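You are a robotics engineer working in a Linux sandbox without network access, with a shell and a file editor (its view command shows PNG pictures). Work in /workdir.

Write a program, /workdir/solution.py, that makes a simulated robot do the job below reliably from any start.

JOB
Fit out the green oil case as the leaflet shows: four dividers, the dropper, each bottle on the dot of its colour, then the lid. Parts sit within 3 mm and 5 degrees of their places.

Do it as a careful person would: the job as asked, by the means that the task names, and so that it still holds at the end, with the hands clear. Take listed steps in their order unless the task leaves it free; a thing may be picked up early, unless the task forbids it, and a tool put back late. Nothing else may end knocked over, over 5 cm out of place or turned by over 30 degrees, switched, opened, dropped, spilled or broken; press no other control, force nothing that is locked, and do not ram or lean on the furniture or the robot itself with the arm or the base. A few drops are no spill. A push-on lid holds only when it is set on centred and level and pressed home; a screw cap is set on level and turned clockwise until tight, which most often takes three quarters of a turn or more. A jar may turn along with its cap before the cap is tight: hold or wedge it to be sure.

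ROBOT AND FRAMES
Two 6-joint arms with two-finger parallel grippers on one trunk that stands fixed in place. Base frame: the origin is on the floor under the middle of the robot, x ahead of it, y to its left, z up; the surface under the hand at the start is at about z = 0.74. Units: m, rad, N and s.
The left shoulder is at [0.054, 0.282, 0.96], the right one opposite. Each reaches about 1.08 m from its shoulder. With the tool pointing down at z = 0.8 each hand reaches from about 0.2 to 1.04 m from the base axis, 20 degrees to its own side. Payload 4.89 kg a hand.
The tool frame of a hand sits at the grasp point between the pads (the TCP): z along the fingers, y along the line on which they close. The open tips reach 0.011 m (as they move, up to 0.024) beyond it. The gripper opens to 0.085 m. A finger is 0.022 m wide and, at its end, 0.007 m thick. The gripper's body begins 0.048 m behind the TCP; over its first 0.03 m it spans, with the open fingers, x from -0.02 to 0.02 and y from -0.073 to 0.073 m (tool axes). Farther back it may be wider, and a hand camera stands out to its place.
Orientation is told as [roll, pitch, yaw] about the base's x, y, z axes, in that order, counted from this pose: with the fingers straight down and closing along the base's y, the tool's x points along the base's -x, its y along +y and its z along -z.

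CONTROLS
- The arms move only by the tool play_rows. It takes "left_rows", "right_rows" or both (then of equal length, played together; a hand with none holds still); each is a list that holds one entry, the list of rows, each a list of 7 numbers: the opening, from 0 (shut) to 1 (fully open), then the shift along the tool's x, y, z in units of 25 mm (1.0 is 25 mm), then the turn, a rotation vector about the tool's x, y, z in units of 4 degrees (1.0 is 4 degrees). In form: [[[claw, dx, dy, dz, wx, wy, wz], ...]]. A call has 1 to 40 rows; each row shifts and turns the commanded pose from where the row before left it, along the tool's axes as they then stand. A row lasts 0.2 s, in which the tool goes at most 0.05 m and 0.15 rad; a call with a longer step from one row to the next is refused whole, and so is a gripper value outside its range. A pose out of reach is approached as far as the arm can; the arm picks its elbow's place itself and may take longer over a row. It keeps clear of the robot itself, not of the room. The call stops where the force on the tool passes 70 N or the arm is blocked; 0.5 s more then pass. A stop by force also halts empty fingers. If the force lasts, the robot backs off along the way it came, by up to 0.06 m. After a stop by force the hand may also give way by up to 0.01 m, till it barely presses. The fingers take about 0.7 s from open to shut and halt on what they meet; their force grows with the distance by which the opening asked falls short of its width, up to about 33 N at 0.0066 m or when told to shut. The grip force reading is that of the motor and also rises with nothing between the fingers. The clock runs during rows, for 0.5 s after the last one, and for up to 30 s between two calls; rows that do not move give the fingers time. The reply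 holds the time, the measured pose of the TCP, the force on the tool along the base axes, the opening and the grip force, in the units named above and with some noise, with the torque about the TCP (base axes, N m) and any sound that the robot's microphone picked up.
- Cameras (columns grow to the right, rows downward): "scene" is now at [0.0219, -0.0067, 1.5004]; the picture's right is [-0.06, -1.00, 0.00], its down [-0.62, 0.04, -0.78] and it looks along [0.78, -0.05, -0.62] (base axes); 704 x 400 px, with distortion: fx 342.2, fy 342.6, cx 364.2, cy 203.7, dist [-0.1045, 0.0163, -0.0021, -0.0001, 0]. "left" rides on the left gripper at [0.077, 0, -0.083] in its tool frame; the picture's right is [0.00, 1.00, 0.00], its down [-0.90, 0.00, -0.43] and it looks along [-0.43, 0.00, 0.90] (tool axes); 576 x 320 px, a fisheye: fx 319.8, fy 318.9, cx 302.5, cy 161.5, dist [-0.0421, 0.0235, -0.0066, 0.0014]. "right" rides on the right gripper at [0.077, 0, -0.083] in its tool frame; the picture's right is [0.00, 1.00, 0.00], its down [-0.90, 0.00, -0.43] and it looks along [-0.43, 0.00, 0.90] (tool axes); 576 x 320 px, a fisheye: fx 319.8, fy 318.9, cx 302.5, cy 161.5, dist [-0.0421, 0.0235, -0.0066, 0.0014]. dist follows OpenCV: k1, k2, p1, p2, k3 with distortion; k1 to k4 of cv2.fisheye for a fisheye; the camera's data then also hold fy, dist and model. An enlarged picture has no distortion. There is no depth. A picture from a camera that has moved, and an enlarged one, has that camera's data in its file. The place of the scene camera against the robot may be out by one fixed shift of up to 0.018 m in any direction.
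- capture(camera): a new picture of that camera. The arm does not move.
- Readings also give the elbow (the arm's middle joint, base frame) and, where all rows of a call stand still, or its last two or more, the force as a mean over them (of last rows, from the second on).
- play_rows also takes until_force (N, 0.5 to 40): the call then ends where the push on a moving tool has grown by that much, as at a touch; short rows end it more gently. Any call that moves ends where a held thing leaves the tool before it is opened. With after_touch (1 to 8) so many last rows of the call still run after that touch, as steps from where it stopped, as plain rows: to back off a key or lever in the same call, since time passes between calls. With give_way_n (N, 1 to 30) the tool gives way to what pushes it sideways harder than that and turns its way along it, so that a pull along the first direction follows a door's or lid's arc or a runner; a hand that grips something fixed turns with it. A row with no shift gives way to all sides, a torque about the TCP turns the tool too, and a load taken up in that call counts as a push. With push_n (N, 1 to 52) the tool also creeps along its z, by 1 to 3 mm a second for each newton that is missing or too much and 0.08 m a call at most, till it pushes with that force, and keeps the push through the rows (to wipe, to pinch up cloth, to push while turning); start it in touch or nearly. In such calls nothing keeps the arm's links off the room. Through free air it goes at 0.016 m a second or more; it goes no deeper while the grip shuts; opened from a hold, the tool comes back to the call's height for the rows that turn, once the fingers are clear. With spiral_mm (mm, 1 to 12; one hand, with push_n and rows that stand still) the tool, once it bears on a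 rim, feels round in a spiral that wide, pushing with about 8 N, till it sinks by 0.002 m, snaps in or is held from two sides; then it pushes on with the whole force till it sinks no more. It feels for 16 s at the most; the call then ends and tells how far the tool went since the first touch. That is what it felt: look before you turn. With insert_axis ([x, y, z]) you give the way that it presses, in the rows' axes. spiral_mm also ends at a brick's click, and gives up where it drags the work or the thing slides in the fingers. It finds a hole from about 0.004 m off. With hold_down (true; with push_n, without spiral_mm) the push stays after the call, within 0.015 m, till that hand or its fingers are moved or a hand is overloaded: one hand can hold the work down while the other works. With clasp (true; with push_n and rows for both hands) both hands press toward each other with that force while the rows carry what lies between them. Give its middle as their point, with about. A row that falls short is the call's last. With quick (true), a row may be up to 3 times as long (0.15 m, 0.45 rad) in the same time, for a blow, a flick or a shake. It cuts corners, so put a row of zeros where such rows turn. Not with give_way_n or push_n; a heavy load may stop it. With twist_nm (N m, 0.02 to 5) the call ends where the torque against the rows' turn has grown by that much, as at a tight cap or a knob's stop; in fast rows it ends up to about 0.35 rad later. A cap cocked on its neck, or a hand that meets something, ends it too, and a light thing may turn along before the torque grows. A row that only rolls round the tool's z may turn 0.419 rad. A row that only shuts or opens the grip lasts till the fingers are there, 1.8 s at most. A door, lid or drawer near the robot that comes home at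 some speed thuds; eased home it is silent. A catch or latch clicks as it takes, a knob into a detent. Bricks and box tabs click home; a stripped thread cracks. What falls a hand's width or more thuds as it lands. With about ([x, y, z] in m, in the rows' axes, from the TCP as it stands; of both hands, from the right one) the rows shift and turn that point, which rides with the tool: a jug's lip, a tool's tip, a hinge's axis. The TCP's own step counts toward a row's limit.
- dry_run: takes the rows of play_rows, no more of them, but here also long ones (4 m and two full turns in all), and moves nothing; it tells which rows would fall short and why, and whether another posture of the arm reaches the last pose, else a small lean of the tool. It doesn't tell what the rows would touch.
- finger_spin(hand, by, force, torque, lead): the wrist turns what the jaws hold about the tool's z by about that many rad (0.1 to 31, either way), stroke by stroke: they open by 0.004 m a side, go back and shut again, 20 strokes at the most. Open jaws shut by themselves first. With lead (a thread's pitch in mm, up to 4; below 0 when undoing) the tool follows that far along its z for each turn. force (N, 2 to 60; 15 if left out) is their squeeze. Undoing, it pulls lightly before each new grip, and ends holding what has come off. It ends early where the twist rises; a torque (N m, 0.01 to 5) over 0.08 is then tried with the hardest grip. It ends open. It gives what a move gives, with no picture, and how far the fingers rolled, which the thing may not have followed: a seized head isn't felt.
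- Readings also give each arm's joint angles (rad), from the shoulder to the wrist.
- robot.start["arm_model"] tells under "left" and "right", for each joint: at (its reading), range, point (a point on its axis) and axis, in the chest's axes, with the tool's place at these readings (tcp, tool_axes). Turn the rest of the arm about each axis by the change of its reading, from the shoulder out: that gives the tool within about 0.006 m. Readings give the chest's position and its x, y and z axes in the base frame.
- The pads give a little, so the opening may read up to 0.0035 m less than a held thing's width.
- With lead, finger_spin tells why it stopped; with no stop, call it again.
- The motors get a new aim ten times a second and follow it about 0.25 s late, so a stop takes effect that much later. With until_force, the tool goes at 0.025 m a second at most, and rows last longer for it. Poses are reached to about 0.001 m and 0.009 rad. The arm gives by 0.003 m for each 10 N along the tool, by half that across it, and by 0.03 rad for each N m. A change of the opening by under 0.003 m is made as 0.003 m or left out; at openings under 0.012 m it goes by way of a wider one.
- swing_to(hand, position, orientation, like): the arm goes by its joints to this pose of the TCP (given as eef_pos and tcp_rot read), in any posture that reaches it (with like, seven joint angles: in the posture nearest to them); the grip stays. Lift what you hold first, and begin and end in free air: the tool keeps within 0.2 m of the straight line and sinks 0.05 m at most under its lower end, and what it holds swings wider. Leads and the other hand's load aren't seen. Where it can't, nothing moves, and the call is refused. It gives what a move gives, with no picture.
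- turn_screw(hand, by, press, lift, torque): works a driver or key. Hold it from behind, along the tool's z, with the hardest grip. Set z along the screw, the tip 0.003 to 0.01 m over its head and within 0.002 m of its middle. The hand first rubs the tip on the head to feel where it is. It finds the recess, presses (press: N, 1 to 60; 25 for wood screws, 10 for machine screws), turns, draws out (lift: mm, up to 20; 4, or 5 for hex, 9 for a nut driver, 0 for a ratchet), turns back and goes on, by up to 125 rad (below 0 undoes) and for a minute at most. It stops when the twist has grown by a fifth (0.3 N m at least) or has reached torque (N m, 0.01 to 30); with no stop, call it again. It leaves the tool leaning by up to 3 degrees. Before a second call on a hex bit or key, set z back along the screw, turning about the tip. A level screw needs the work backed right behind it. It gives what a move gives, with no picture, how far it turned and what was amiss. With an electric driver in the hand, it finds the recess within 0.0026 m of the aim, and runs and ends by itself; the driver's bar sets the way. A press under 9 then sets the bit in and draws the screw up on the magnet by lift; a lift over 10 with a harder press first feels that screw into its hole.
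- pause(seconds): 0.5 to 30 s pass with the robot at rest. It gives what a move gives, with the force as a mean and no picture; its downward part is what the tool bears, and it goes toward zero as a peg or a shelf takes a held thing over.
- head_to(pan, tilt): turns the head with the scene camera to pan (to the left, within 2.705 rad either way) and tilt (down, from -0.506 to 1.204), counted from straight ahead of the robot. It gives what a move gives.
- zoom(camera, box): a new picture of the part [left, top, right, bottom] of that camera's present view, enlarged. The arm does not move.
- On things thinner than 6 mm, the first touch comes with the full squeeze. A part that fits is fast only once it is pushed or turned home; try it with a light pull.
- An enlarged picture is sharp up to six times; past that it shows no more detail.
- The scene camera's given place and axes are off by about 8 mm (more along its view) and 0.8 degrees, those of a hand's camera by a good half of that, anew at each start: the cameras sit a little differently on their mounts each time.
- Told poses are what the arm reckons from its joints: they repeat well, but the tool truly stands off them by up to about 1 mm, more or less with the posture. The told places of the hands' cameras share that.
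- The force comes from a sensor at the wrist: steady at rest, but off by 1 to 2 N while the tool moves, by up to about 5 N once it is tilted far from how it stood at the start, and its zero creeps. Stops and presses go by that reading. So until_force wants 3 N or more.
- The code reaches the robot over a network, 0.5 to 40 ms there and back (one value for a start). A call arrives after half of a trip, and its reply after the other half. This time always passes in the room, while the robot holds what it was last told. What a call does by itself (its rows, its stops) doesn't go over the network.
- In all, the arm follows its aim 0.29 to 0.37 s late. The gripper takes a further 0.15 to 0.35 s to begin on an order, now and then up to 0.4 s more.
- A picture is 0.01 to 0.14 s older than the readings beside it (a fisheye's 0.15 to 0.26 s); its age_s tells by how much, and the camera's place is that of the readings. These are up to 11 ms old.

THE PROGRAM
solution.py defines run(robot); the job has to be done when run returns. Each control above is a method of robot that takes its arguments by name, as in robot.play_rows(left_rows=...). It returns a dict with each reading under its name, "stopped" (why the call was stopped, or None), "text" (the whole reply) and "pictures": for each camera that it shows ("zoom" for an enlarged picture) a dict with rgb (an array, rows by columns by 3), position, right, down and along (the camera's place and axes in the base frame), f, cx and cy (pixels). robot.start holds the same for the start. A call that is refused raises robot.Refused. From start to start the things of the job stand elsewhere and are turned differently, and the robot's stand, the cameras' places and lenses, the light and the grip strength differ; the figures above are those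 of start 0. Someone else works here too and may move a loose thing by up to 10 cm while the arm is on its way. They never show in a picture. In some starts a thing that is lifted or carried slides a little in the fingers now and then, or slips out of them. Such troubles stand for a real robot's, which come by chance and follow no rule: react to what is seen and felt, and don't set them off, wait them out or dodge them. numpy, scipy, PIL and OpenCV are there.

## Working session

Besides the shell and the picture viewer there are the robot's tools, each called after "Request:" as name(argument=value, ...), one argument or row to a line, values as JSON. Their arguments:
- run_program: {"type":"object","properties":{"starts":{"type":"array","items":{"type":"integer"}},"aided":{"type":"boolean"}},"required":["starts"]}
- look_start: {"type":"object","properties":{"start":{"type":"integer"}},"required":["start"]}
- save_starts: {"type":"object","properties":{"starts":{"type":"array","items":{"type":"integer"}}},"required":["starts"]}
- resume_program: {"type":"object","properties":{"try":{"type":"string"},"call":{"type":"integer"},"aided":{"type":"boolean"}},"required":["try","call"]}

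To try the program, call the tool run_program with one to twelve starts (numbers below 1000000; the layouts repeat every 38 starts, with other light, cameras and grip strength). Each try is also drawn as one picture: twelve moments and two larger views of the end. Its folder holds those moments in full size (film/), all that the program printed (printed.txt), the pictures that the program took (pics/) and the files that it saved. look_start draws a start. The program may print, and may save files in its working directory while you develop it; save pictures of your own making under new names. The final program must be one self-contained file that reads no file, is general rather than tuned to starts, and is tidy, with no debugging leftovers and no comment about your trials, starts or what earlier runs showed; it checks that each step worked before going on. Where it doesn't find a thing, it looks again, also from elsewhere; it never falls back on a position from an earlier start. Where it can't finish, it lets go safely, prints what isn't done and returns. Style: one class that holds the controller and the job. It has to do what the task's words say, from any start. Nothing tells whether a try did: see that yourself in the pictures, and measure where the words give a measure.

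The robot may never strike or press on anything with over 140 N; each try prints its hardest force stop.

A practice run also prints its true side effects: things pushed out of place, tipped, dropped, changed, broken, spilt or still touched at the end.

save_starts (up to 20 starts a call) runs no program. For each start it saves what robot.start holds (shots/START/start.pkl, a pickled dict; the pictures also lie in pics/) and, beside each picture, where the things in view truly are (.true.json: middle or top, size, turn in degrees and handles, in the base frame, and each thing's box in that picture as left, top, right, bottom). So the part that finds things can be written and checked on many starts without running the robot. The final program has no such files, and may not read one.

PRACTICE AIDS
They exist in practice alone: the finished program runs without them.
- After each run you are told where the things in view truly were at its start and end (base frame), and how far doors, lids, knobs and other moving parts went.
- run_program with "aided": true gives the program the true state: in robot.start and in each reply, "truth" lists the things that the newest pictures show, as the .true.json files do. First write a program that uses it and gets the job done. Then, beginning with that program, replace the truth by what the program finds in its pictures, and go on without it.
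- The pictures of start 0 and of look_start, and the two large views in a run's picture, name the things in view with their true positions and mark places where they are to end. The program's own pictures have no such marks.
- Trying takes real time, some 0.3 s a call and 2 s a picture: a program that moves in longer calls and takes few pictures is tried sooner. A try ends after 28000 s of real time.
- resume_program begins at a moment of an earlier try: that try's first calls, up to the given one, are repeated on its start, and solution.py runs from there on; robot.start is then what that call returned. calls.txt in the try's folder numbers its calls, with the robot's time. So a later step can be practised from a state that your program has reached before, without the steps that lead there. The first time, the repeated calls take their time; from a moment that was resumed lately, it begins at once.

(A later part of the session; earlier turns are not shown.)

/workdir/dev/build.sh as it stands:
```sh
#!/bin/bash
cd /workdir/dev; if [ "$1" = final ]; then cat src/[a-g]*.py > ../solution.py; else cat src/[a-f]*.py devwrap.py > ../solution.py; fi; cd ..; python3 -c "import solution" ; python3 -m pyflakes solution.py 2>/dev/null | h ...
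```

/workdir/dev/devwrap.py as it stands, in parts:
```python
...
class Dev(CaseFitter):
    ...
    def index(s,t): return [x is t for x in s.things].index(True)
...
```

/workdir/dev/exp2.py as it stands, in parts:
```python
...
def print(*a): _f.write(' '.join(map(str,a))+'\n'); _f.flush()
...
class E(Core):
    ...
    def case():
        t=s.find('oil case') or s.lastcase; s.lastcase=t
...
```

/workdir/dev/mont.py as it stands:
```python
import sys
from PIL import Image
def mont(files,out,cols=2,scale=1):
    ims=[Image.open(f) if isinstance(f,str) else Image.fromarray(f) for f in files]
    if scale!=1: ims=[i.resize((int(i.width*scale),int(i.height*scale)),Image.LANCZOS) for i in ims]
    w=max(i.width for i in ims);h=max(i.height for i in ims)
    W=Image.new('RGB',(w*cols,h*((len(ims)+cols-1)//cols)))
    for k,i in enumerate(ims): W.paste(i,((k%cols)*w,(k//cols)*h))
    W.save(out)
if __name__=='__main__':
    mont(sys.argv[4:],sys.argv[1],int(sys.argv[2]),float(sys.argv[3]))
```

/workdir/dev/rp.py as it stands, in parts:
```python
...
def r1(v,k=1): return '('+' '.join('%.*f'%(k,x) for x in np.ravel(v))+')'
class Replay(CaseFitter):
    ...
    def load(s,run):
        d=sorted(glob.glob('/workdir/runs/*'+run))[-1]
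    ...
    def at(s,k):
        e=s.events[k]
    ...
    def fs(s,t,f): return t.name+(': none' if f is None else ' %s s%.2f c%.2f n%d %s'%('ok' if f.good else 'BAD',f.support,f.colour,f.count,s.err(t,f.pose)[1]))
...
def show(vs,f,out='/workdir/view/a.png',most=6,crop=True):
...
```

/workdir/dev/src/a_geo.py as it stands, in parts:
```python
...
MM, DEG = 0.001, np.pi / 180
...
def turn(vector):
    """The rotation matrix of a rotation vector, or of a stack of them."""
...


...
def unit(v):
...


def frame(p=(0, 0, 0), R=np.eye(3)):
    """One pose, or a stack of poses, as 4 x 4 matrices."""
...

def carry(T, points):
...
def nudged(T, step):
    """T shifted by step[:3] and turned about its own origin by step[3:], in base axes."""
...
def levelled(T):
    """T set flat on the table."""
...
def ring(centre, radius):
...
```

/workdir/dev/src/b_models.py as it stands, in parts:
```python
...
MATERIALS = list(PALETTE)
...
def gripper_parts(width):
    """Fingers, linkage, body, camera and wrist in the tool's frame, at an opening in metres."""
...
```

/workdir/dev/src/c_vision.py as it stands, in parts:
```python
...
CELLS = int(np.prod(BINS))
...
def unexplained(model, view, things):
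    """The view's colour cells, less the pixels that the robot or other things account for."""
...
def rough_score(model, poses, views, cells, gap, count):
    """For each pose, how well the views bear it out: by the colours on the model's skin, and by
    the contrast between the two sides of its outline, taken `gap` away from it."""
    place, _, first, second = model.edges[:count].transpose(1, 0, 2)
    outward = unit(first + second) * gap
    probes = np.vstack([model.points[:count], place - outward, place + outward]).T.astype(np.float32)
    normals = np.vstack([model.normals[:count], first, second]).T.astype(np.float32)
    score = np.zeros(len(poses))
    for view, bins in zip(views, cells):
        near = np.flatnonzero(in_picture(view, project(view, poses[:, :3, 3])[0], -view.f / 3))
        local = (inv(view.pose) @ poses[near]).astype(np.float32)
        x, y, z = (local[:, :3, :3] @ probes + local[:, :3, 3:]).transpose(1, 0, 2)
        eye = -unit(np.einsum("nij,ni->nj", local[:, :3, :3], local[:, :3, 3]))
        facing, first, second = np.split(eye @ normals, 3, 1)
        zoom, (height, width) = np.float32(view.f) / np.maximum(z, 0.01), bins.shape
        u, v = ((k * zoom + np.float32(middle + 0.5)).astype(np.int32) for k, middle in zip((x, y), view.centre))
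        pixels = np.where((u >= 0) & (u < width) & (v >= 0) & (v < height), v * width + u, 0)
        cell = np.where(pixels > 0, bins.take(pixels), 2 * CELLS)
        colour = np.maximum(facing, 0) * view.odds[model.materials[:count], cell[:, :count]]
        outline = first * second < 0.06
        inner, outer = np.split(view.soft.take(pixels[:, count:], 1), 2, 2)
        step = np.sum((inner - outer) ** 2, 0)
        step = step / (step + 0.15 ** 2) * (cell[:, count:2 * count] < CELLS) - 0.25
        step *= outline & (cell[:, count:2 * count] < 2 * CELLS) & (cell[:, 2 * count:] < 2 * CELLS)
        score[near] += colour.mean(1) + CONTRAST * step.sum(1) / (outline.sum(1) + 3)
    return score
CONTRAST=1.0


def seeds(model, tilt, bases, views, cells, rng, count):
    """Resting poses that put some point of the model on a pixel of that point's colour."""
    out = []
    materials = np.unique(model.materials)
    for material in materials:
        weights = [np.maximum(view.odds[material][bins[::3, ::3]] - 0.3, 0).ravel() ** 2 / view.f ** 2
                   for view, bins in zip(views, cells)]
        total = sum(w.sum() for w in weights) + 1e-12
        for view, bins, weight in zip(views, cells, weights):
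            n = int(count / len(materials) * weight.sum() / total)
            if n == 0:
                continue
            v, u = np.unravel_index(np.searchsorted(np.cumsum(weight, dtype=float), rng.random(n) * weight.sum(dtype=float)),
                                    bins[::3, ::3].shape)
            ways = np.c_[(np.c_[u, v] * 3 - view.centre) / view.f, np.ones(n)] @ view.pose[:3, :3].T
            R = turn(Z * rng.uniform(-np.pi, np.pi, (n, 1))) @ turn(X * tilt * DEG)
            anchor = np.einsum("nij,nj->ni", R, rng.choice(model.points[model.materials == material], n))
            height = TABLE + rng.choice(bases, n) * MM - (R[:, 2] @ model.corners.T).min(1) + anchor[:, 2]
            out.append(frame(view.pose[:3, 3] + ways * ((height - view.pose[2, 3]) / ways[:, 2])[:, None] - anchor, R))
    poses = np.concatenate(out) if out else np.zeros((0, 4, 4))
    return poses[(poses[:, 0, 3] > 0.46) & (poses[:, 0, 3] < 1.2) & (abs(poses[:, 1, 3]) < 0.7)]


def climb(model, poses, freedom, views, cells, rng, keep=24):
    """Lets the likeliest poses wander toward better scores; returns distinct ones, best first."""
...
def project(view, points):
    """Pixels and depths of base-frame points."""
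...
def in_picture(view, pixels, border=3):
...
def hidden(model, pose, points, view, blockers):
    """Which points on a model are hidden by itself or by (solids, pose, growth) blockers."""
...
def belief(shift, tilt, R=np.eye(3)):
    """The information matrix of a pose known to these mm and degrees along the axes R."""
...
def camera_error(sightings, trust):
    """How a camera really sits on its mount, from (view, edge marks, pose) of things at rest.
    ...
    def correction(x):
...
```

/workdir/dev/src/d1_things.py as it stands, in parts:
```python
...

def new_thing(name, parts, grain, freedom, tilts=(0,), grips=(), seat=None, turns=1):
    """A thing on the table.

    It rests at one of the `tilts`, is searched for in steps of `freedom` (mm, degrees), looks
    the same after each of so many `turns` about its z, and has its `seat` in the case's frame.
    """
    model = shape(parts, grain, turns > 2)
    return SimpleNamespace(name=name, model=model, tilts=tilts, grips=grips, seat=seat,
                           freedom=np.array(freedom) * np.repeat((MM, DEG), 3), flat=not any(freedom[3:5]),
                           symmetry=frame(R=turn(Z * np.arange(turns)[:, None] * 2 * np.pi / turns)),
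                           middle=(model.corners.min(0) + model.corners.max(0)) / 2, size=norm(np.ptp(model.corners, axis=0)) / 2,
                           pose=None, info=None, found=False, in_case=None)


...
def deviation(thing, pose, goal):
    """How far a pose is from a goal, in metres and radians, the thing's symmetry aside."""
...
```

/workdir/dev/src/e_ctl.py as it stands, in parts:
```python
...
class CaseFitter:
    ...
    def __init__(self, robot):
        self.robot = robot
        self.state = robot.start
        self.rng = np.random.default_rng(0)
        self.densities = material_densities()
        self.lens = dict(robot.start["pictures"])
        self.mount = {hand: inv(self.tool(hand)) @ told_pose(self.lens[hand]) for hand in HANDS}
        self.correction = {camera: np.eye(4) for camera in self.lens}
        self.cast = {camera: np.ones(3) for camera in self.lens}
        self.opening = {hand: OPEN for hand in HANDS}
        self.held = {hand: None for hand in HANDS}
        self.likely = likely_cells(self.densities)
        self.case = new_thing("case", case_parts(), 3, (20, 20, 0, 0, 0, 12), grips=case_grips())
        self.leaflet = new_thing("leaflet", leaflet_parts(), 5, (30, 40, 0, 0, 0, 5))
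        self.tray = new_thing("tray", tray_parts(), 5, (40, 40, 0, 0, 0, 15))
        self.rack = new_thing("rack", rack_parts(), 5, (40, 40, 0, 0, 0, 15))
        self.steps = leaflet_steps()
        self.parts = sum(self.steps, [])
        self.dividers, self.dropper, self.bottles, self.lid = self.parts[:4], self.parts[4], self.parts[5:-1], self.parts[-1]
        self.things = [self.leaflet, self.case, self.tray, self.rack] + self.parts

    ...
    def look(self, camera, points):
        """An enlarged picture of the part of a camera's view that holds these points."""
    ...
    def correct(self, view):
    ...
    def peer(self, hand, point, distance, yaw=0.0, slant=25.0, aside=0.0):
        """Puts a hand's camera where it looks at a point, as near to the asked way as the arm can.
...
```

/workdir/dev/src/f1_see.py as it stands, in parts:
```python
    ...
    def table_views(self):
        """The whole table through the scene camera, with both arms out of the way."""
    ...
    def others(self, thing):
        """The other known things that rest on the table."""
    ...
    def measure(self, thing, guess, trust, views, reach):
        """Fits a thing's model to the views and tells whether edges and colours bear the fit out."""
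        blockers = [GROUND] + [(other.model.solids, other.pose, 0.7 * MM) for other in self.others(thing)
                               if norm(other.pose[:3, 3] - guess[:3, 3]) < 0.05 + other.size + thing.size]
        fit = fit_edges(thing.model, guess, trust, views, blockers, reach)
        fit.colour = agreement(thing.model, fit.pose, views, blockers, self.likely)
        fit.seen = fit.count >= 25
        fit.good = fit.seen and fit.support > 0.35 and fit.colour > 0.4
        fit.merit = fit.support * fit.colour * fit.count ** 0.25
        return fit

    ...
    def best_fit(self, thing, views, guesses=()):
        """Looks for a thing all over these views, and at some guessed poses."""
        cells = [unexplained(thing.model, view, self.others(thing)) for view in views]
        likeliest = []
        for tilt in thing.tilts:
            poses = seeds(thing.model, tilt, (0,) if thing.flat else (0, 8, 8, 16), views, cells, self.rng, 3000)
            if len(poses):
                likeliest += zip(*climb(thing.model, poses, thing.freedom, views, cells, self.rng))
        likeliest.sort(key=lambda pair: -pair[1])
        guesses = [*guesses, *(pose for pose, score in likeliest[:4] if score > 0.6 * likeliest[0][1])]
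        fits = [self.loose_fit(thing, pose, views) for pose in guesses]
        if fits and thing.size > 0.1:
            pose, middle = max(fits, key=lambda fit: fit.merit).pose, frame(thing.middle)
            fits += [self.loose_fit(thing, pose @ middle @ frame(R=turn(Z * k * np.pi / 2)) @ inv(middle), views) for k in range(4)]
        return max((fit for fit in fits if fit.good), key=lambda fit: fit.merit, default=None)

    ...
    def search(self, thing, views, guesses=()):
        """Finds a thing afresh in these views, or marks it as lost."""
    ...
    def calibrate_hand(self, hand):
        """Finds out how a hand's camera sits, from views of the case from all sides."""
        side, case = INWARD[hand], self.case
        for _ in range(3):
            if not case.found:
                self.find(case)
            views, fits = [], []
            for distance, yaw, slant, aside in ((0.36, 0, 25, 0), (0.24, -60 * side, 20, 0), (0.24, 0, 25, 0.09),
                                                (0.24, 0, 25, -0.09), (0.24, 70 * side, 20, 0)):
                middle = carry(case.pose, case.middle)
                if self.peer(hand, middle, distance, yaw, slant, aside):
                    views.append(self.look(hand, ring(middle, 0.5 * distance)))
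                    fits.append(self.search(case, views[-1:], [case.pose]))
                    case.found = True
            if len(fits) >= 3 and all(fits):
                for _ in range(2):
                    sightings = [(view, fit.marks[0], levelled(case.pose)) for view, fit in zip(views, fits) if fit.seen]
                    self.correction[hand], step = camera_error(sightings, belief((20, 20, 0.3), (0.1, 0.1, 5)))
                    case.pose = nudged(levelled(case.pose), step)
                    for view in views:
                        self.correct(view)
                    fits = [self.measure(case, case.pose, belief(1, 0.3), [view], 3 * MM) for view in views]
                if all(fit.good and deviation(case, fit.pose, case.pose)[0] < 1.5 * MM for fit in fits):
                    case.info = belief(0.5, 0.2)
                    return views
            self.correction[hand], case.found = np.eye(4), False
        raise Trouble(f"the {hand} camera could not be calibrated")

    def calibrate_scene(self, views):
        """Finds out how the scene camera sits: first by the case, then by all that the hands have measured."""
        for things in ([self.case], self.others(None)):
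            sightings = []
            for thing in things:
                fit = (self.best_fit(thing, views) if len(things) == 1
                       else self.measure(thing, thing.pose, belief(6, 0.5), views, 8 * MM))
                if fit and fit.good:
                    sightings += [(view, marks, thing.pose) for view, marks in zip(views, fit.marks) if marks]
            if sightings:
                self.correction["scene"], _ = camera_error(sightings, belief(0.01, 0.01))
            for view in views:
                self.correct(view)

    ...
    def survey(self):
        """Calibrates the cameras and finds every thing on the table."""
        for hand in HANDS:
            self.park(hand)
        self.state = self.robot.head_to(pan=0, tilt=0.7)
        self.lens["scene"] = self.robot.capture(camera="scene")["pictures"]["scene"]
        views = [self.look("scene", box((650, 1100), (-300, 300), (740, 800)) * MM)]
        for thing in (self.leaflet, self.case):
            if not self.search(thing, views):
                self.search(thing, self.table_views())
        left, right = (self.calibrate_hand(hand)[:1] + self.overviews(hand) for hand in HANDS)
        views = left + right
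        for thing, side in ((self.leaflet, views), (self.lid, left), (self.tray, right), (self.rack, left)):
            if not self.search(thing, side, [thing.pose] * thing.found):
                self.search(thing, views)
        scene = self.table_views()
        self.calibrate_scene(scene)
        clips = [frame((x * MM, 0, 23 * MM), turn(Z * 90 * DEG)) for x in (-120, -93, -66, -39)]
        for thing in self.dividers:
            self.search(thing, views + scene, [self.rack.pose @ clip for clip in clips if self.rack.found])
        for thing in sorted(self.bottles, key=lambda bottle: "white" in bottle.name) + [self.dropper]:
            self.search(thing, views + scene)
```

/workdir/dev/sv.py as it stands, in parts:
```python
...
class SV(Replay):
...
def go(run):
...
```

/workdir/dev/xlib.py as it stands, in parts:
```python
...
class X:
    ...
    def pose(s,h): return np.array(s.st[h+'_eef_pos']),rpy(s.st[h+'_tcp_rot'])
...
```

```bash
cd /workdir/dev; python3 - <<'E'
p='src/c_vision.py'; s=open(p).read()
s=s.replace("def seeds(model, tilt, bases, views, cells, rng, count):","def seeds(model, tilt, swing, bases, views, cells, rng, count):").replace("rng.uniform(-np.pi, np.pi, (n, 1))","rng.uniform(-swing, swing, (n, 1)) * DEG")
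open(p,'w').write(s)
p='src/d1_things.py'; s=open(p).read()
s=s.replace("seat=None, turns=1):","seat=None, turns=1, swing=180):").replace("tilts=tilts, grips","tilts=tilts, swing=swing, grips")
open(p,'w').write(s)
p='src/e_ctl.py'; s=open(p).read()
s=s.replace("(30, 40, 0, 0, 0, 5))","(30, 40, 0, 0, 0, 5), swing=15)").replace("(40, 40, 0, 0, 0, 15))","(40, 40, 0, 0, 0, 15), swing=45)")
open(p,'w').write(s)
p='src/f1_see.py'; s=open(p).read()
s=s.replace("seeds(thing.model, tilt, (0,)","seeds(thing.model, tilt, thing.swing, (0,)")
s=s.replace("fit.good = fit.seen and fit.support > 0.35 and fit.colour > 0.4","fit.good = fit.seen and fit.support > 0.4 and fit.colour > 0.5 and fit.support * fit.colour > 0.28")
i=s.index("            views, fits = [], []"); j=s.index("            self.correction[hand], case.found")
s=s[:i]+'''            middle, views = carry(case.pose, case.middle), []
            for distance, yaw, slant, aside in ((0.36, 0, 25, 0), (0.24, -60 * side, 20, 0), (0.24, 0, 25, 0.09),
                                                (0.24, 0, 25, -0.09), (0.24, 70 * side, 20, 0)):
                if self.peer(hand, middle, distance, yaw, slant, aside):
                    views.append(self.look(hand, ring(middle, 0.5 * distance)))
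            poses = [climb(case.model, case.pose[None], case.freedom + 6 * MM * np.eye(6)[2], [view],
                           [unexplained(case.model, view, [])], self.rng)[0][0] for view in views]
            fits = [self.measure(case, pose, belief(8, (1, 1, 3)), [view], 8 * MM) for pose, view in zip(poses, views)]
            for _ in range(3):
                sightings = [(view, fit.marks[0], levelled(case.pose)) for view, fit in zip(views, fits) if fit.good]
                if len(sightings) < 3:
                    break
                self.correction[hand], step = camera_error(sightings, belief((40, 40, 0.3), (0.1, 0.1, 5)))
                case.pose, case.info = nudged(levelled(case.pose), step), belief(0.5, 0.2)
                for view in views:
                    self.correct(view)
                fits = [self.measure(case, case.pose, belief(2, 0.4), [view], 4 * MM) for view in views]
            else:
                if all(fit.good and deviation(case, fit.pose, case.pose)[0] < 1.5 * MM for fit in fits):
                    return views
'''+s[j:]
open(p,'w').write(s)
E
cat > q.py <<'E'
from rp import *
s=Replay().load('012_start0')
for t,P,ids in ((s.leaflet,frame((1.030-0.0,0.006,0.74)),(5,23,42,54)),(s.rack,frame((0.862,0.254,0.74),turn(-3*DEG*Z)),(23,25,27,29,53))):
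  for i in ids:
    v=s.view(i); m=t.model; pts=carry(P,m.points); ok=(m.normals@P[:3,:3].T*unit(v.pose[:3,3]-pts)).sum(1)>0.3; ok&=~hidden(m,P,pts,v,[])
    u=project(v,pts[ok])[0].round().astype(int)
    for k in np.unique(m.materials[ok]):
        w=m.materials[ok]==k; c=v.image[u[w,1],u[w,0]]; b=v.bins[u[w,1],u[w,0]]
        print(i,MATERIALS[k],w.sum(),r1(np.median(c,0),2),'likely %.2f odds %.2f'%(s.likely[k,b].mean(),np.median(v.odds[k,b])))
E
python3 q.py; python3 sv.py -v 012_start0
```

```text
5 paper 554 (0.90 0.85 0.80) likely 0.97 odds 0.00
5 print 162 (0.36 0.42 0.31) likely 0.83 odds 0.00
23 paper 312 (1.03 1.00 0.97) likely 0.97 odds 0.57
23 print 80 (0.46 0.54 0.40) likely 0.86 odds 0.61
42 paper 331 (0.97 0.94 0.90) likely 1.00 odds 0.56
42 print 98 (0.40 0.47 0.36) likely 0.89 odds 0.53
54 paper 554 (1.05 1.02 0.98) likely 0.98 odds 0.08
54 print 162 (0.42 0.50 0.38) likely 0.87 odds 0.52
23 mat 1008 (0.56 0.63 0.56) likely 0.52 odds 0.00
25 mat 737 (0.74 0.87 0.80) likely 0.50 odds -0.75
27 mat 756 (0.54 0.57 0.59) likely 0.44 odds -1.70
29 mat 602 (0.48 0.49 0.51) likely 0.56 odds 0.42
53 mat 1124 (0.72 0.78 0.79) likely 0.54 odds 0.41
012_start0 81s 
  leaflet ok s0.73 c0.95 n398 at(1.033 0.007 0.739)
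  case ok s0.83 c0.86 n769 err(1.2 0.6 0.4) tilt 0.2/0
  left err(-1.2 1.1 -0.9) tilt 0.1/0
  right err(-0.5 -0.0 -0.0) tilt 0.1/0
  leaflet ok s0.58 c0.96 n640 at(1.031 0.007 0.737)
  lid ok s0.81 c0.97 n745 err(-1.2 1.3 -3.0) !! tilt 0.2/0
  tray ok s0.57 c0.88 n1478 at(0.869 -0.284 0.739)
  rack: none
  rack: none
  pale divider ok s0.65 c0.91 n1671 err(-1.7 1.3 -0.9) tilt 0.1/0
  pale divider ok s0.69 c0.68 n1549 err(-1.8 0.6 -1.1) tilt 0.6/0
  dark divider ok s0.73 c0.85 n1678 err(-1.7 1.3 -1.2) tilt 0.4/0
  dark divider ok s0.73 c0.75 n1723 err(-1.7 0.2 -1.3) tilt 0.3/0
  teal bottle: none
  blue bottle ok s0.69 c0.82 n1319 err(-0.4 -0.4 0.8) tilt 1.3/0
  purple bottle ok s0.66 c0.82 n2128 err(-0.5 -0.9 -1.9) tilt 92.7/90
  orange bottle ok s0.64 c0.84 n1745 err(-0.8 0.2 0.3) tilt 1.5/0
  yellow bottle ok s0.69 c0.82 n943 err(-0.3 0.4 0.1) tilt 2.4/0
  green bottle ok s0.64 c0.79 n974 err(-1.7 -0.6 1.1) tilt 1.0/0
  pink bottle ok s0.60 c0.86 n837 err(0.7 -0.2 -2.5) tilt 92.4/90
  red bottle ok s0.71 c0.86 n440 err(-0.6 -1.0 0.0) tilt 4.7/0
  white bottle ok s0.59 c0.87 n1169 err(-0.3 0.8 -1.3) tilt 2.6/0
  dropper ok s0.63 c0.94 n438 err(-0.3 0.2 -1.4) tilt 0.6/9
```

```bash
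cd /workdir/dev; cat > q.py <<'E'
from sv import *
import cProfile,pstats
LF={}
base=SV.loose_fit
def lf(s,t,g,vs):
    f=base(s,t,g,vs); LF.setdefault(t.name,[]).append((t,vs,f,g)); return f
SV.loose_fit=lf
pr=cProfile.Profile(); pr.enable(); s=go(sys.argv[1]); pr.disable()
pstats.Stats(pr).sort_stats('tottime').print_stats(7)
ims=[]
for n in sys.argv[2:]:
    for t,vs,f,g in LF[n][:9]: print(s.fs(t,f),r1(g[:3,3],3),len(vs))
    t,vs,f,g=max(LF[n],key=lambda x:x[2].merit); ims+=show(vs,f,None,4)
mont(ims,'../view/a.png',4)
E
python3 q.py 012_start0 rack 'teal bottle' | cut -c1-130 | grep -v '^$'
```

```text
         8622620 function calls (8622466 primitive calls) in 90.331 seconds
   Ordered by: internal time
   List reduced from 560 to 7 due to restriction <7>
   ncalls  tottime  percall  cumtime  percall filename:lineno(function)
      378   30.444    0.081   50.947    0.135 src:350(rough_score)
    10572   11.542    0.001   11.542    0.001 {method 'take' of 'numpy.ndarray' objects}
      277    5.992    0.022    9.383    0.034 src:333(unexplained)
   459412    4.862    0.000    4.862    0.000 {method 'reduce' of 'numpy.ufunc' objects}
    13209    3.044    0.000    4.388    0.000 src:365(<genexpr>)
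     4698    2.623    0.001    7.066    0.002 src:440(hidden)
      150    2.433    0.016   17.098    0.114 src:525(fit_edges)
rack BAD s0.18 c0.63 n793 at(0.849 0.168 0.740) (0.847 0.160 0.740) 5
rack BAD s0.19 c0.63 n789 at(0.853 0.172 0.740) (0.849 0.168 0.740) 5
rack BAD s0.16 c0.62 n753 at(0.849 0.158 0.740) (0.849 0.168 0.740) 5
rack BAD s0.18 c0.62 n721 at(0.856 0.172 0.740) (0.849 0.168 0.740) 5
rack BAD s0.17 c0.68 n766 at(0.843 0.155 0.739) (0.849 0.168 0.740) 5
rack BAD s0.00 c1.00 n0 at(1.232 0.739 0.740) (1.232 0.739 0.740) 10
rack BAD s0.00 c1.00 n0 at(1.220 0.758 0.740) (1.220 0.758 0.740) 10
rack BAD s0.00 c1.00 n0 at(1.253 0.703 0.740) (1.253 0.703 0.740) 10
rack BAD s0.00 c1.00 n0 at(1.232 0.739 0.740) (1.232 0.739 0.740) 10
teal bottle BAD s0.65 c0.08 n2125 err(-86.6 240.1 -25.7) !! tilt 92.7/0 (0.863 -0.140 0.751) 16
teal bottle BAD s0.62 c0.08 n1993 err(-87.3 239.9 -26.6) !! tilt 94.6/0 (0.853 -0.139 0.755) 16
teal bottle BAD s0.64 c0.08 n2057 err(-86.5 239.9 -25.9) !! tilt 93.3/0 (0.857 -0.141 0.748) 16
teal bottle BAD s0.65 c0.08 n2125 err(-86.6 240.2 -25.8) !! tilt 92.5/0 (0.865 -0.142 0.749) 16
```

View /workdir/view/a.png

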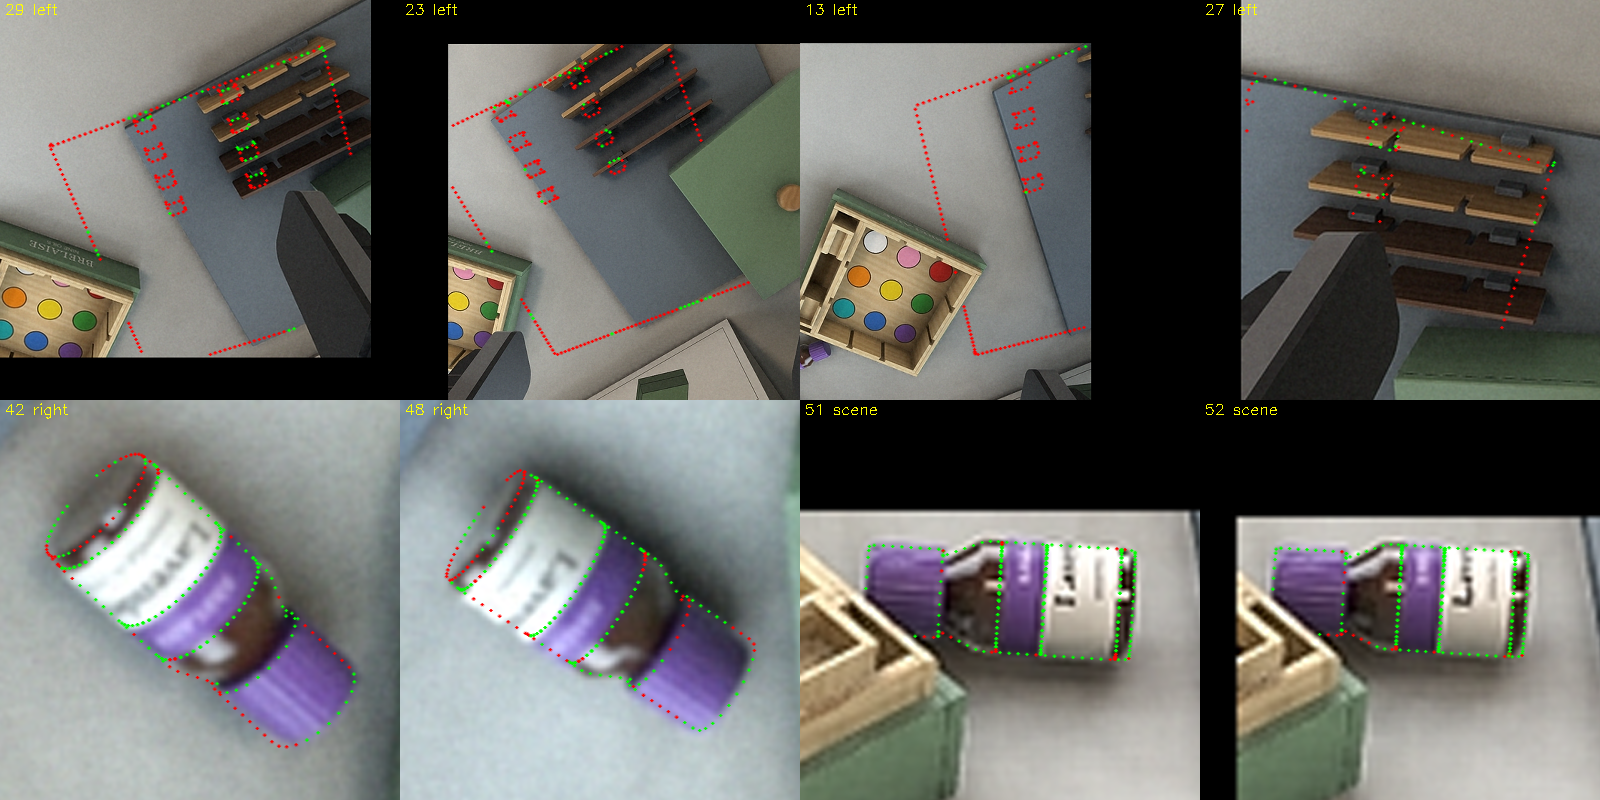

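```bash
cd /workdir/dev; python3 - <<'E'
p='src/c_vision.py'; s=open(p).read()
s=s.replace('''    score = np.zeros(len(poses))
    for view, bins in zip(views, cells):
        near = np.flatnonzero(in_picture(view, project(view, poses[:, :3, 3])[0], -view.f / 3))
''','''    score, seen = np.zeros((2, len(poses)))
    for view, bins in zip(views, cells):
        middle, depth = project(view, poses[:, :3, 3])
        near = np.flatnonzero(in_picture(view, middle, -abs(probes).max() * view.f / np.maximum(depth[:, None], 0.1)))
''')
s=s.replace('''        score[near] += colour.mean(1) + CONTRAST * step.sum(1) / (outline.sum(1) + 3)
    return score
CONTRAST=1.0
''','''        score[near] += colour.mean(1) + step.sum(1) / (outline.sum(1) + 3)
        seen[near] += np.mean(cell[:, :count] < 2 * CELLS, 1)
    return score / (seen + 1)
''')
open(p,'w').write(s)
p='src/f1_see.py'; s=open(p).read()
s=s.replace("self.rng, 3000)","self.rng, 2000)")
i=s.index("        for thing, side in ((self.leaflet, views)"); j=s.index('        for thing in sorted(self.bottles')
s=s[:i]+'''        for thing, side in ((self.leaflet, views), (self.lid, left), (self.tray, right)):
            if not self.search(thing, side, [thing.pose] * thing.found):
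                self.search(thing, views)
        scene = self.table_views()
        self.calibrate_scene(scene)
        for thing in self.dividers:
            beside = [other.pose @ frame(Y * side * 27 * MM) for other in self.dividers if other.found for side in (1, -1)]
            self.search(thing, left + scene, beside)
        pale = [divider.pose @ frame(-Z * 23 * MM, turn(Z * side * 90 * DEG)) @ frame(X * 120 * MM)
                for divider in self.dividers[:2] if divider.found for side in (1, -1)]
        self.search(self.rack, left + scene, pale)
'''+s[j:]
s=s.replace('''        for things in ([self.case], self.others(None)):
''','''        for things in ([self.case], [thing for thing in self.others(None) if thing.flat]):
''').replace("sightings += [(view, marks, thing.pose) for","sightings += [(view, marks, levelled(thing.pose)) for")
open(p,'w').write(s)
E
python3 sv.py -v 012_start0; ./build.sh
```

```text
012_start0 63s 
  leaflet: none
  leaflet ok s0.71 c0.97 n608 at(1.029 0.007 0.742)
  case ok s0.83 c0.86 n769 err(1.2 0.6 0.4) tilt 0.2/0
  left err(-1.2 1.1 -0.9) tilt 0.1/0
  right err(-0.5 -0.0 -0.0) tilt 0.1/0
  leaflet ok s0.58 c0.96 n640 at(1.031 0.007 0.737)
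  lid ok s0.81 c0.97 n745 err(-1.2 1.3 -3.0) !! tilt 0.2/0
  tray ok s0.57 c0.88 n1478 at(0.869 -0.284 0.739)
  pale divider ok s0.67 c0.93 n1674 err(-1.6 0.9 -1.3) tilt 0.5/0
  pale divider ok s0.70 c0.68 n1553 err(-1.8 0.7 -1.3) tilt 0.5/0
  dark divider ok s0.74 c0.85 n1616 err(-1.7 1.3 -1.2) tilt 0.4/0
  dark divider ok s0.73 c0.75 n1526 err(-1.8 0.2 -1.0) tilt 0.2/0
  rack ok s0.65 c0.88 n1105 at(0.860 0.254 0.739)
  teal bottle ok s0.64 c0.76 n943 err(-1.1 0.4 1.0) tilt 0.9/0
  blue bottle ok s0.70 c0.82 n1288 err(-0.1 -0.6 -0.1) tilt 1.5/0
  purple bottle ok s0.65 c0.81 n2148 err(-0.7 -0.8 -1.3) tilt 92.5/90
  orange bottle ok s0.64 c0.81 n1726 err(-0.8 0.1 0.5) tilt 1.9/0
  yellow bottle ok s0.67 c0.80 n981 err(-0.5 0.6 1.1) tilt 2.6/0
  green bottle ok s0.64 c0.78 n904 err(-2.2 -0.5 -0.1) tilt 1.8/0
  pink bottle ok s0.54 c0.86 n867 err(-1.2 -0.1 0.8) tilt 93.0/90
  red bottle ok s0.72 c0.88 n442 err(-0.3 -1.2 -1.5) tilt 4.9/0
  white bottle ok s0.53 c0.85 n1268 err(-0.8 0.7 0.9) tilt 2.9/0
  dropper ok s0.63 c0.94 n432 err(-0.5 0.3 0.0) tilt 0.8/9
1489 solution.py
```

Request:
run_program(
  starts=[0],
  aided=true,
)

```text
start 0: the program ran to its end; ended at 285 s after 151 calls; force stops 0; side effects: none; picture: runs/013_start0/film.png
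truly, at the start (base frame, m): oil case middle [0.833, -0.025, 0.764], turned -144.0 degrees; pale divider middle [0.769, 0.259, 0.763], turned -93.0 degrees; dark divider middle [0.823, 0.256, 0.763], turned -93.0 degrees; pale divider middle [0.742, 0.26, 0.763], turned -93.0 degrees; dark divider middle [0.796, 0.257, 0.763], turned -93.0 degrees; glass dropper middle [0.974, -0.424, 0.756], turned 79.0 degrees; lavender bottle middle [0.863, -0.139, 0.753], turned -6.0 degrees; eucalyptus bottle middle [0.746, -0.309, 0.777], turned -171.0 degrees; tea tree bottle middle [0.949, -0.38, 0.777], turned -113.0 degrees; peppermint bottle middle [0.641, -0.26, 0.77], turned 43.0 degrees; lemon bottle middle [0.888, -0.426, 0.777], turned -40.0 degrees; mandarin bottle middle [0.833, -0.294, 0.777], turned 139.0 degrees; clove bottle middle [0.686, -0.406, 0.77], turned 13.0 degrees; geranium bottle middle [1.05, -0.337, 0.752], turned 86.0 degrees; frankincense bottle middle [0.995, -0.222, 0.777], turned 122.0 degrees; oil case lid middle [0.927, 0.328, 0.78], turned -176.0 degrees
truly, at the end (base frame, m): oil case middle [0.833, -0.025, 0.764], turned -144.0 degrees; pale divider middle [0.769, 0.259, 0.763], turned -93.0 degrees; dark divider middle [0.823, 0.256, 0.763], turned -93.0 degrees; pale divider middle [0.742, 0.26, 0.763], turned -93.0 degrees; dark divider middle [0.796, 0.257, 0.763], turned -93.0 degrees; glass dropper middle [0.974, -0.424, 0.756], turned 79.0 degrees; lavender bottle middle [0.863, -0.139, 0.753], turned -6.0 degrees; eucalyptus bottle middle [0.746, -0.309, 0.777], turned -171.0 degrees; tea tree bottle middle [0.949, -0.38, 0.777], turned -113.0 degrees; peppermint bottle middle [0.641, -0.26, 0.77], turned 43.0 degrees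; lemon bottle middle [0.888, -0.426, 0.777], turned -40.0 degrees; mandarin bottle middle [0.833, -0.294, 0.777], turned 139.0 degrees; clove bottle middle [0.686, -0.406, 0.77], turned 13.0 degrees; geranium bottle middle [1.05, -0.337, 0.752], turned 86.0 degrees; frankincense bottle middle [0.995, -0.222, 0.777], turned 122.0 degrees; oil case lid middle [0.927, 0.328, 0.78], turned -176.0 degrees
67 the fingers did not get hold of the case
76 the fingers did not get hold of the case
91 the fingers did not get hold of the case
102 the fingers did not get hold of the case
117 the fingers did not get hold of the case
130 the fingers did not get hold of the case
139 the fingers did not get hold of the case
151 the fingers did not get hold of the case
^^^^^^^^^^^^^^^
  File "solution.py", line 1476, in f
    try: return base(s,*a,**k)
                ~~~~^^^^^^^^^^
  File "solution.py", line 1470, in take
    return super().take(thing,way)
           ~~~~~~~~~~~~^^^^^^^^^^^
  File "solution.py", line 1270, in take
    raise Trouble(f"the fingers did not get hold of the {thing.name}")
<run_path>.Trouble: the fingers did not get hold of the case
```

```bash
cd /workdir; grep -v "track leaf\|track purple" runs/013_start0/log.txt | cut -c1-150 | head -62
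```

```text
[0 t0 cpu2] survey 
   search leaflet: none
   search leaflet #8 ok s0.73 c0.95 n481 at(1.035 0.007 0.739)
   search case #14 ok s0.83 c0.87 n769 at(0.834 -0.024 0.764) err(1.2 0.6 0.3) tilt 0.2/0 dyaw -0.2
 [9 t7 cpu4] calibrate_hand left
 [27 t39 cpu9] calibrate_hand right
   search leaflet #62 ok s0.61 c0.96 n645 at(1.031 0.005 0.739)
   search lid #67 ok s0.78 c0.97 n745 at(0.926 0.329 0.779) err(-1.0 0.7 -1.3) tilt 0.3/0 dyaw -0.0
   search tray #74 ok s0.58 c0.89 n1479 at(0.869 -0.284 0.737)
 [51 t78 cpu18] calibrate_scene 
   search pale divider #92 ok s0.64 c0.92 n1255 at(0.741 0.261 0.762) err(-1.1 1.0 -0.9) tilt 0.9/0 dyaw -0.5
   search pale divider #97 ok s0.69 c0.66 n1214 at(0.768 0.260 0.762) err(-1.5 0.7 -0.6) tilt 0.2/0 dyaw -0.3
   search dark divider #104 ok s0.72 c0.86 n1284 at(0.795 0.258 0.762) err(-1.5 1.0 -0.5) tilt 0.2/0 dyaw -0.2
   search dark divider #112 ok s0.72 c0.76 n1179 at(0.821 0.256 0.762) err(-1.5 0.5 -0.5) tilt 0.4/0 dyaw -0.3
   search rack #118 ok s0.56 c0.87 n978 at(0.861 0.252 0.739)
   search teal bottle #125 ok s0.59 c0.70 n974 at(0.947 -0.380 0.779) err(-1.5 0.3 2.2) tilt 1.0/0
   search blue bottle #129 ok s0.63 c0.80 n1062 at(0.746 -0.309 0.777) err(-0.1 -0.3 0.0) tilt 2.0/0
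   search purple bottle #133 ok s0.65 c0.79 n1454 at(0.863 -0.140 0.750) err(-0.2 -0.5 -3.5) !! tilt 88.9/90
   search orange bottle #139 ok s0.58 c0.79 n1540 at(0.831 -0.294 0.778) err(-1.6 0.3 0.9) tilt 3.1/0
   search yellow bottle #142 ok s0.63 c0.79 n1147 at(0.888 -0.426 0.779) err(-0.5 0.3 1.5) tilt 2.2/0
   search green bottle #146 ok s0.60 c0.76 n671 at(0.639 -0.259 0.770) err(-1.8 0.6 -0.1) tilt 2.6/0
   search pink bottle #149 ok s0.55 c0.87 n872 at(1.047 -0.338 0.754) err(-2.5 -1.4 1.7) !! tilt 93.4/90
   search red bottle #154 ok s0.68 c0.84 n621 at(0.686 -0.407 0.769) err(-0.3 -0.6 -1.3) tilt 4.7/0
   search white bottle #157 ok s0.52 c0.83 n906 at(0.995 -0.222 0.775) err(-0.0 0.2 -1.9) tilt 2.4/0
   search dropper: none
[51 t78 cpu51] bring_case 
 [51 t78 cpu51] inspect case
   search case #165 ok s0.73 c0.84 n1775 at(0.833 -0.025 0.764) err(-0.2 -0.2 -0.5) tilt 0.1/0 dyaw -0.4
   track tray #172 ok s0.86 c0.97 n91 at(0.870 -0.284 0.738)
   track rack #173 ok s0.72 c0.93 n117 at(0.863 0.253 0.738)
 [55 t116 cpu53] take case 
   way left cost 8+0 open 25 lean -0 w 7 q (-24 65 40 -0 0 31)
   track case #175 ok s0.85 c0.90 n732 at(0.831 -0.024 0.764) err(-1.6 1.0 0.5) tilt 0.2/0 dyaw -0.4
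   touch 6.5 (-1.3 -0.7 0.6)
   TROUBLE 67 the fingers did not get hold of the case
[67 t142 cpu54] bring_case 
 [67 t142 cpu54] inspect case
   search case #176 ok s0.78 c0.85 n1620 at(0.832 -0.024 0.765) err(-1.2 1.0 0.6) tilt 0.2/0 dyaw -0.4
   track tray #185 ok s0.92 c1.00 n106 at(0.869 -0.283 0.738)
   track rack #186 ok s0.96 c1.00 n57 at(0.863 0.255 0.739)
 [71 t147 cpu56] take case 
   way left cost 8+0 open 25 lean -0 w 7 q (-24 65 41 -0 0 31)
   track case #188 ok s0.86 c0.89 n746 at(0.832 -0.024 0.765) err(-1.2 1.2 0.6) tilt 0.2/0 dyaw -0.4
   touch 6.3 (-1.0 -0.2 0.7)
   TROUBLE 76 the fingers did not get hold of the case
[76 t159 cpu57] bring_case 
 [76 t159 cpu57] inspect case
   search case #192 ok s0.79 c0.85 n1594 at(0.832 -0.024 0.764) err(-1.0 1.0 0.3) tilt 0.2/0 dyaw -0.5
   track tray #197 ok s0.92 c1.00 n100 at(0.869 -0.283 0.738)
   track rack #198 ok s0.96 c1.00 n60 at(0.863 0.255 0.739)
 [80 t164 cpu59] take case 
   way left cost 8+0 open 25 lean -0 w 7 q (-24 65 41 -0 0 31)
   track case #200 ok s0.86 c0.90 n735 at(0.832 -0.024 0.765) err(-1.3 1.0 0.6) tilt 0.2/0 dyaw -0.4
   touch 6.5 (-1.0 -0.2 0.5)
   TROUBLE 91 the fingers did not get hold of the case
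[91 t183 cpu59] bring_case 
 [91 t183 cpu59] inspect case
   search case #201 ok s0.80 c0.85 n1597 at(0.832 -0.024 0.764) err(-1.2 0.9 0.3) tilt 0.2/0 dyaw -0.5
   track tray #210 ok s0.92 c0.98 n106 at(0.869 -0.283 0.738)
   track rack #211 ok s0.96 c1.00 n58 at(0.863 0.254 0.739)
 [95 t188 cpu61] take case 
   way left cost 8+0 open 25 lean -0 w 7 q (-24 65 41 -0 0 31)
```

```bash
cd /workdir/dev; cat > q.py <<'E'
from rp import *
s=Replay().load('013_start0'); ims=[]
for k in (175,165):
    e,t,vs=s.at(k)
    for v in vs[:2]:
        c=project(v,carry(e['pose'],np.array([69,0,30])*MM))[0]; K=2.2
        im=cv2.warpAffine(v.rgb,np.array([[K,0,280-K*c[0]],[0,K,280-K*c[1]]]),(560,560),flags=cv2.INTER_CUBIC)
        for z,col in ((6,(255,0,0)),(32,(0,255,0)),(39,(0,0,255))):
            p=(project(v,carry(e['pose'],np.array([(59.4,-24,z),(79.5,-24,z),(79.5,24,z),(59.4,24,z)])*MM))[0]-c)*K+280
            cv2.polylines(im,[p.astype(np.int32)],True,col,1)
        ims.append(im)
mont(ims,'../view/a.png',3)
E
python3 q.py; grep -n "wall\|partition" exp2.py exp1.py | head
```

```text
exp2.py:78:        s.opening[h]=w; s.travel(h,up(G,0.1)); s.fine(h,up(G,0.1)); s.line(h,up(G,0.02)); s.line(h,G,step=0.01,until_force=6); print('wall',s.grip(h,0))
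exp1.py:57:            G=min(opts,key=lambda G:G[0,3]); s.opening[h]=0.022; s.travel(h,up(G,0.1)); s.fine(h,up(G,0.1)); s.line(h,up(G,0.02)); s.line(h,G,step=0.01,until_force=6); print('wall',s.grip(h,0))
```

View /workdir/view/a.png

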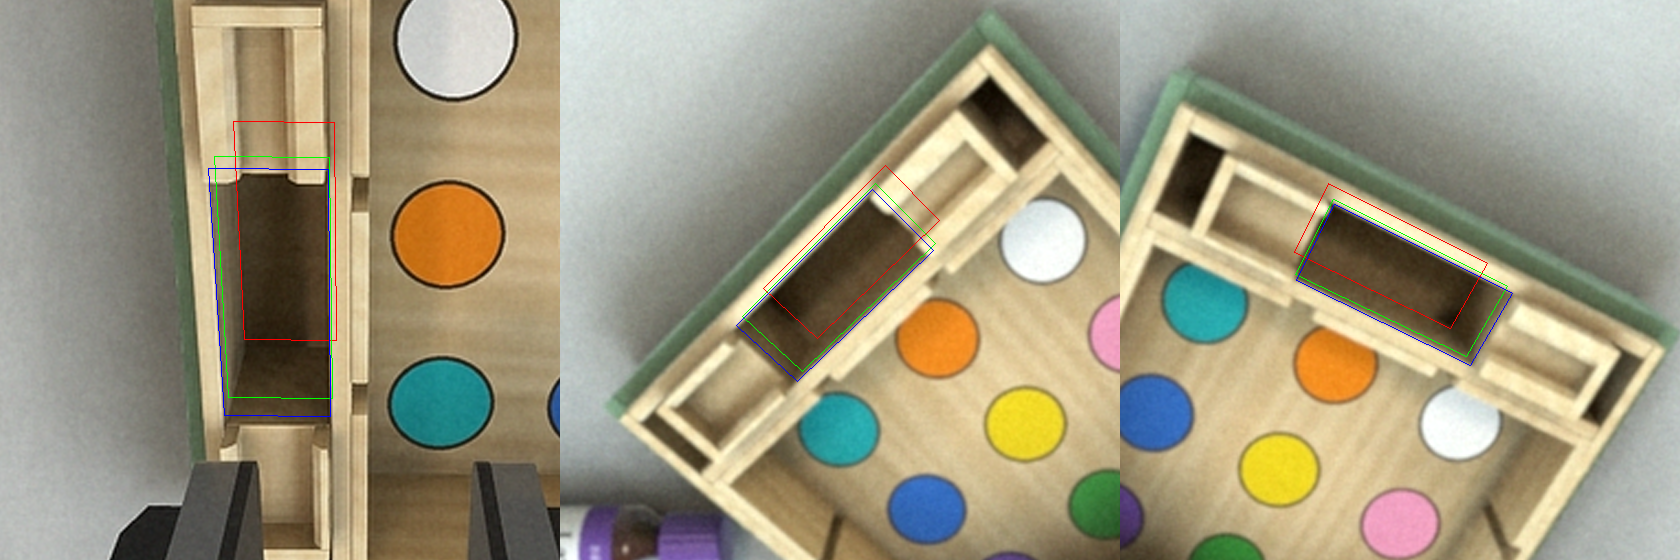

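```bash
cd /workdir/dev; cat > q.py <<'E'
from rp import *
s=Replay().load('013_start0'); ims=[]
e,t,vs=s.at(175)
for v in (vs[0],s.view(11),s.view(17)):
    p=s.byid[v.id]; T=p['tools']['left']; w=p['widths']['left']; print(w,v.f)
    yy,zz=np.meshgrid(np.arange(-15,45,0.1)+w/2/MM,np.arange(30,-30,-0.1))
    uv=project(v,carry(T,np.c_[11+0*yy.ravel(),yy.ravel(),zz.ravel()]*MM))[0].reshape(*yy.shape,2).astype(np.float32)
    o=cv2.remap(np.clip(v.rgb*2.0,0,255).astype(np.uint8),uv,None,cv2.INTER_CUBIC)
    for c in gripper_parts(w)[3:6]:
        cv2.polylines(o,[cv2.convexHull(np.c_[(c[:,1]-w/2/MM+15)*10,(30-c[:,2])*10].astype(np.int32))],True,(255,0,0),1)
    ims.append(o)
mont(ims,'../view/a.png',3)
E
python3 q.py; sed -n 52,70p ../runs/013_start0/calls.txt
```

```text
0.0248 462.9
0.0853 482.0
0.0853 445.3
52 113.0 s play_rows
53 113.0 s zoom
54 116.3 s play_rows
55 116.4 s zoom
56 122.6 s play_rows
57 127.3 s play_rows
58 127.3 s zoom
59 128.7 s play_rows
60 129.9 s play_rows
61 131.2 s play_rows
62 134.8 s play_rows
63 136.0 s play_rows
64 137.2 s play_rows
65 138.4 s play_rows
66 139.8 s play_rows
67 141.6 s play_rows
68 143.4 s play_rows
69 143.4 s zoom
70 146.7 s play_rows
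```

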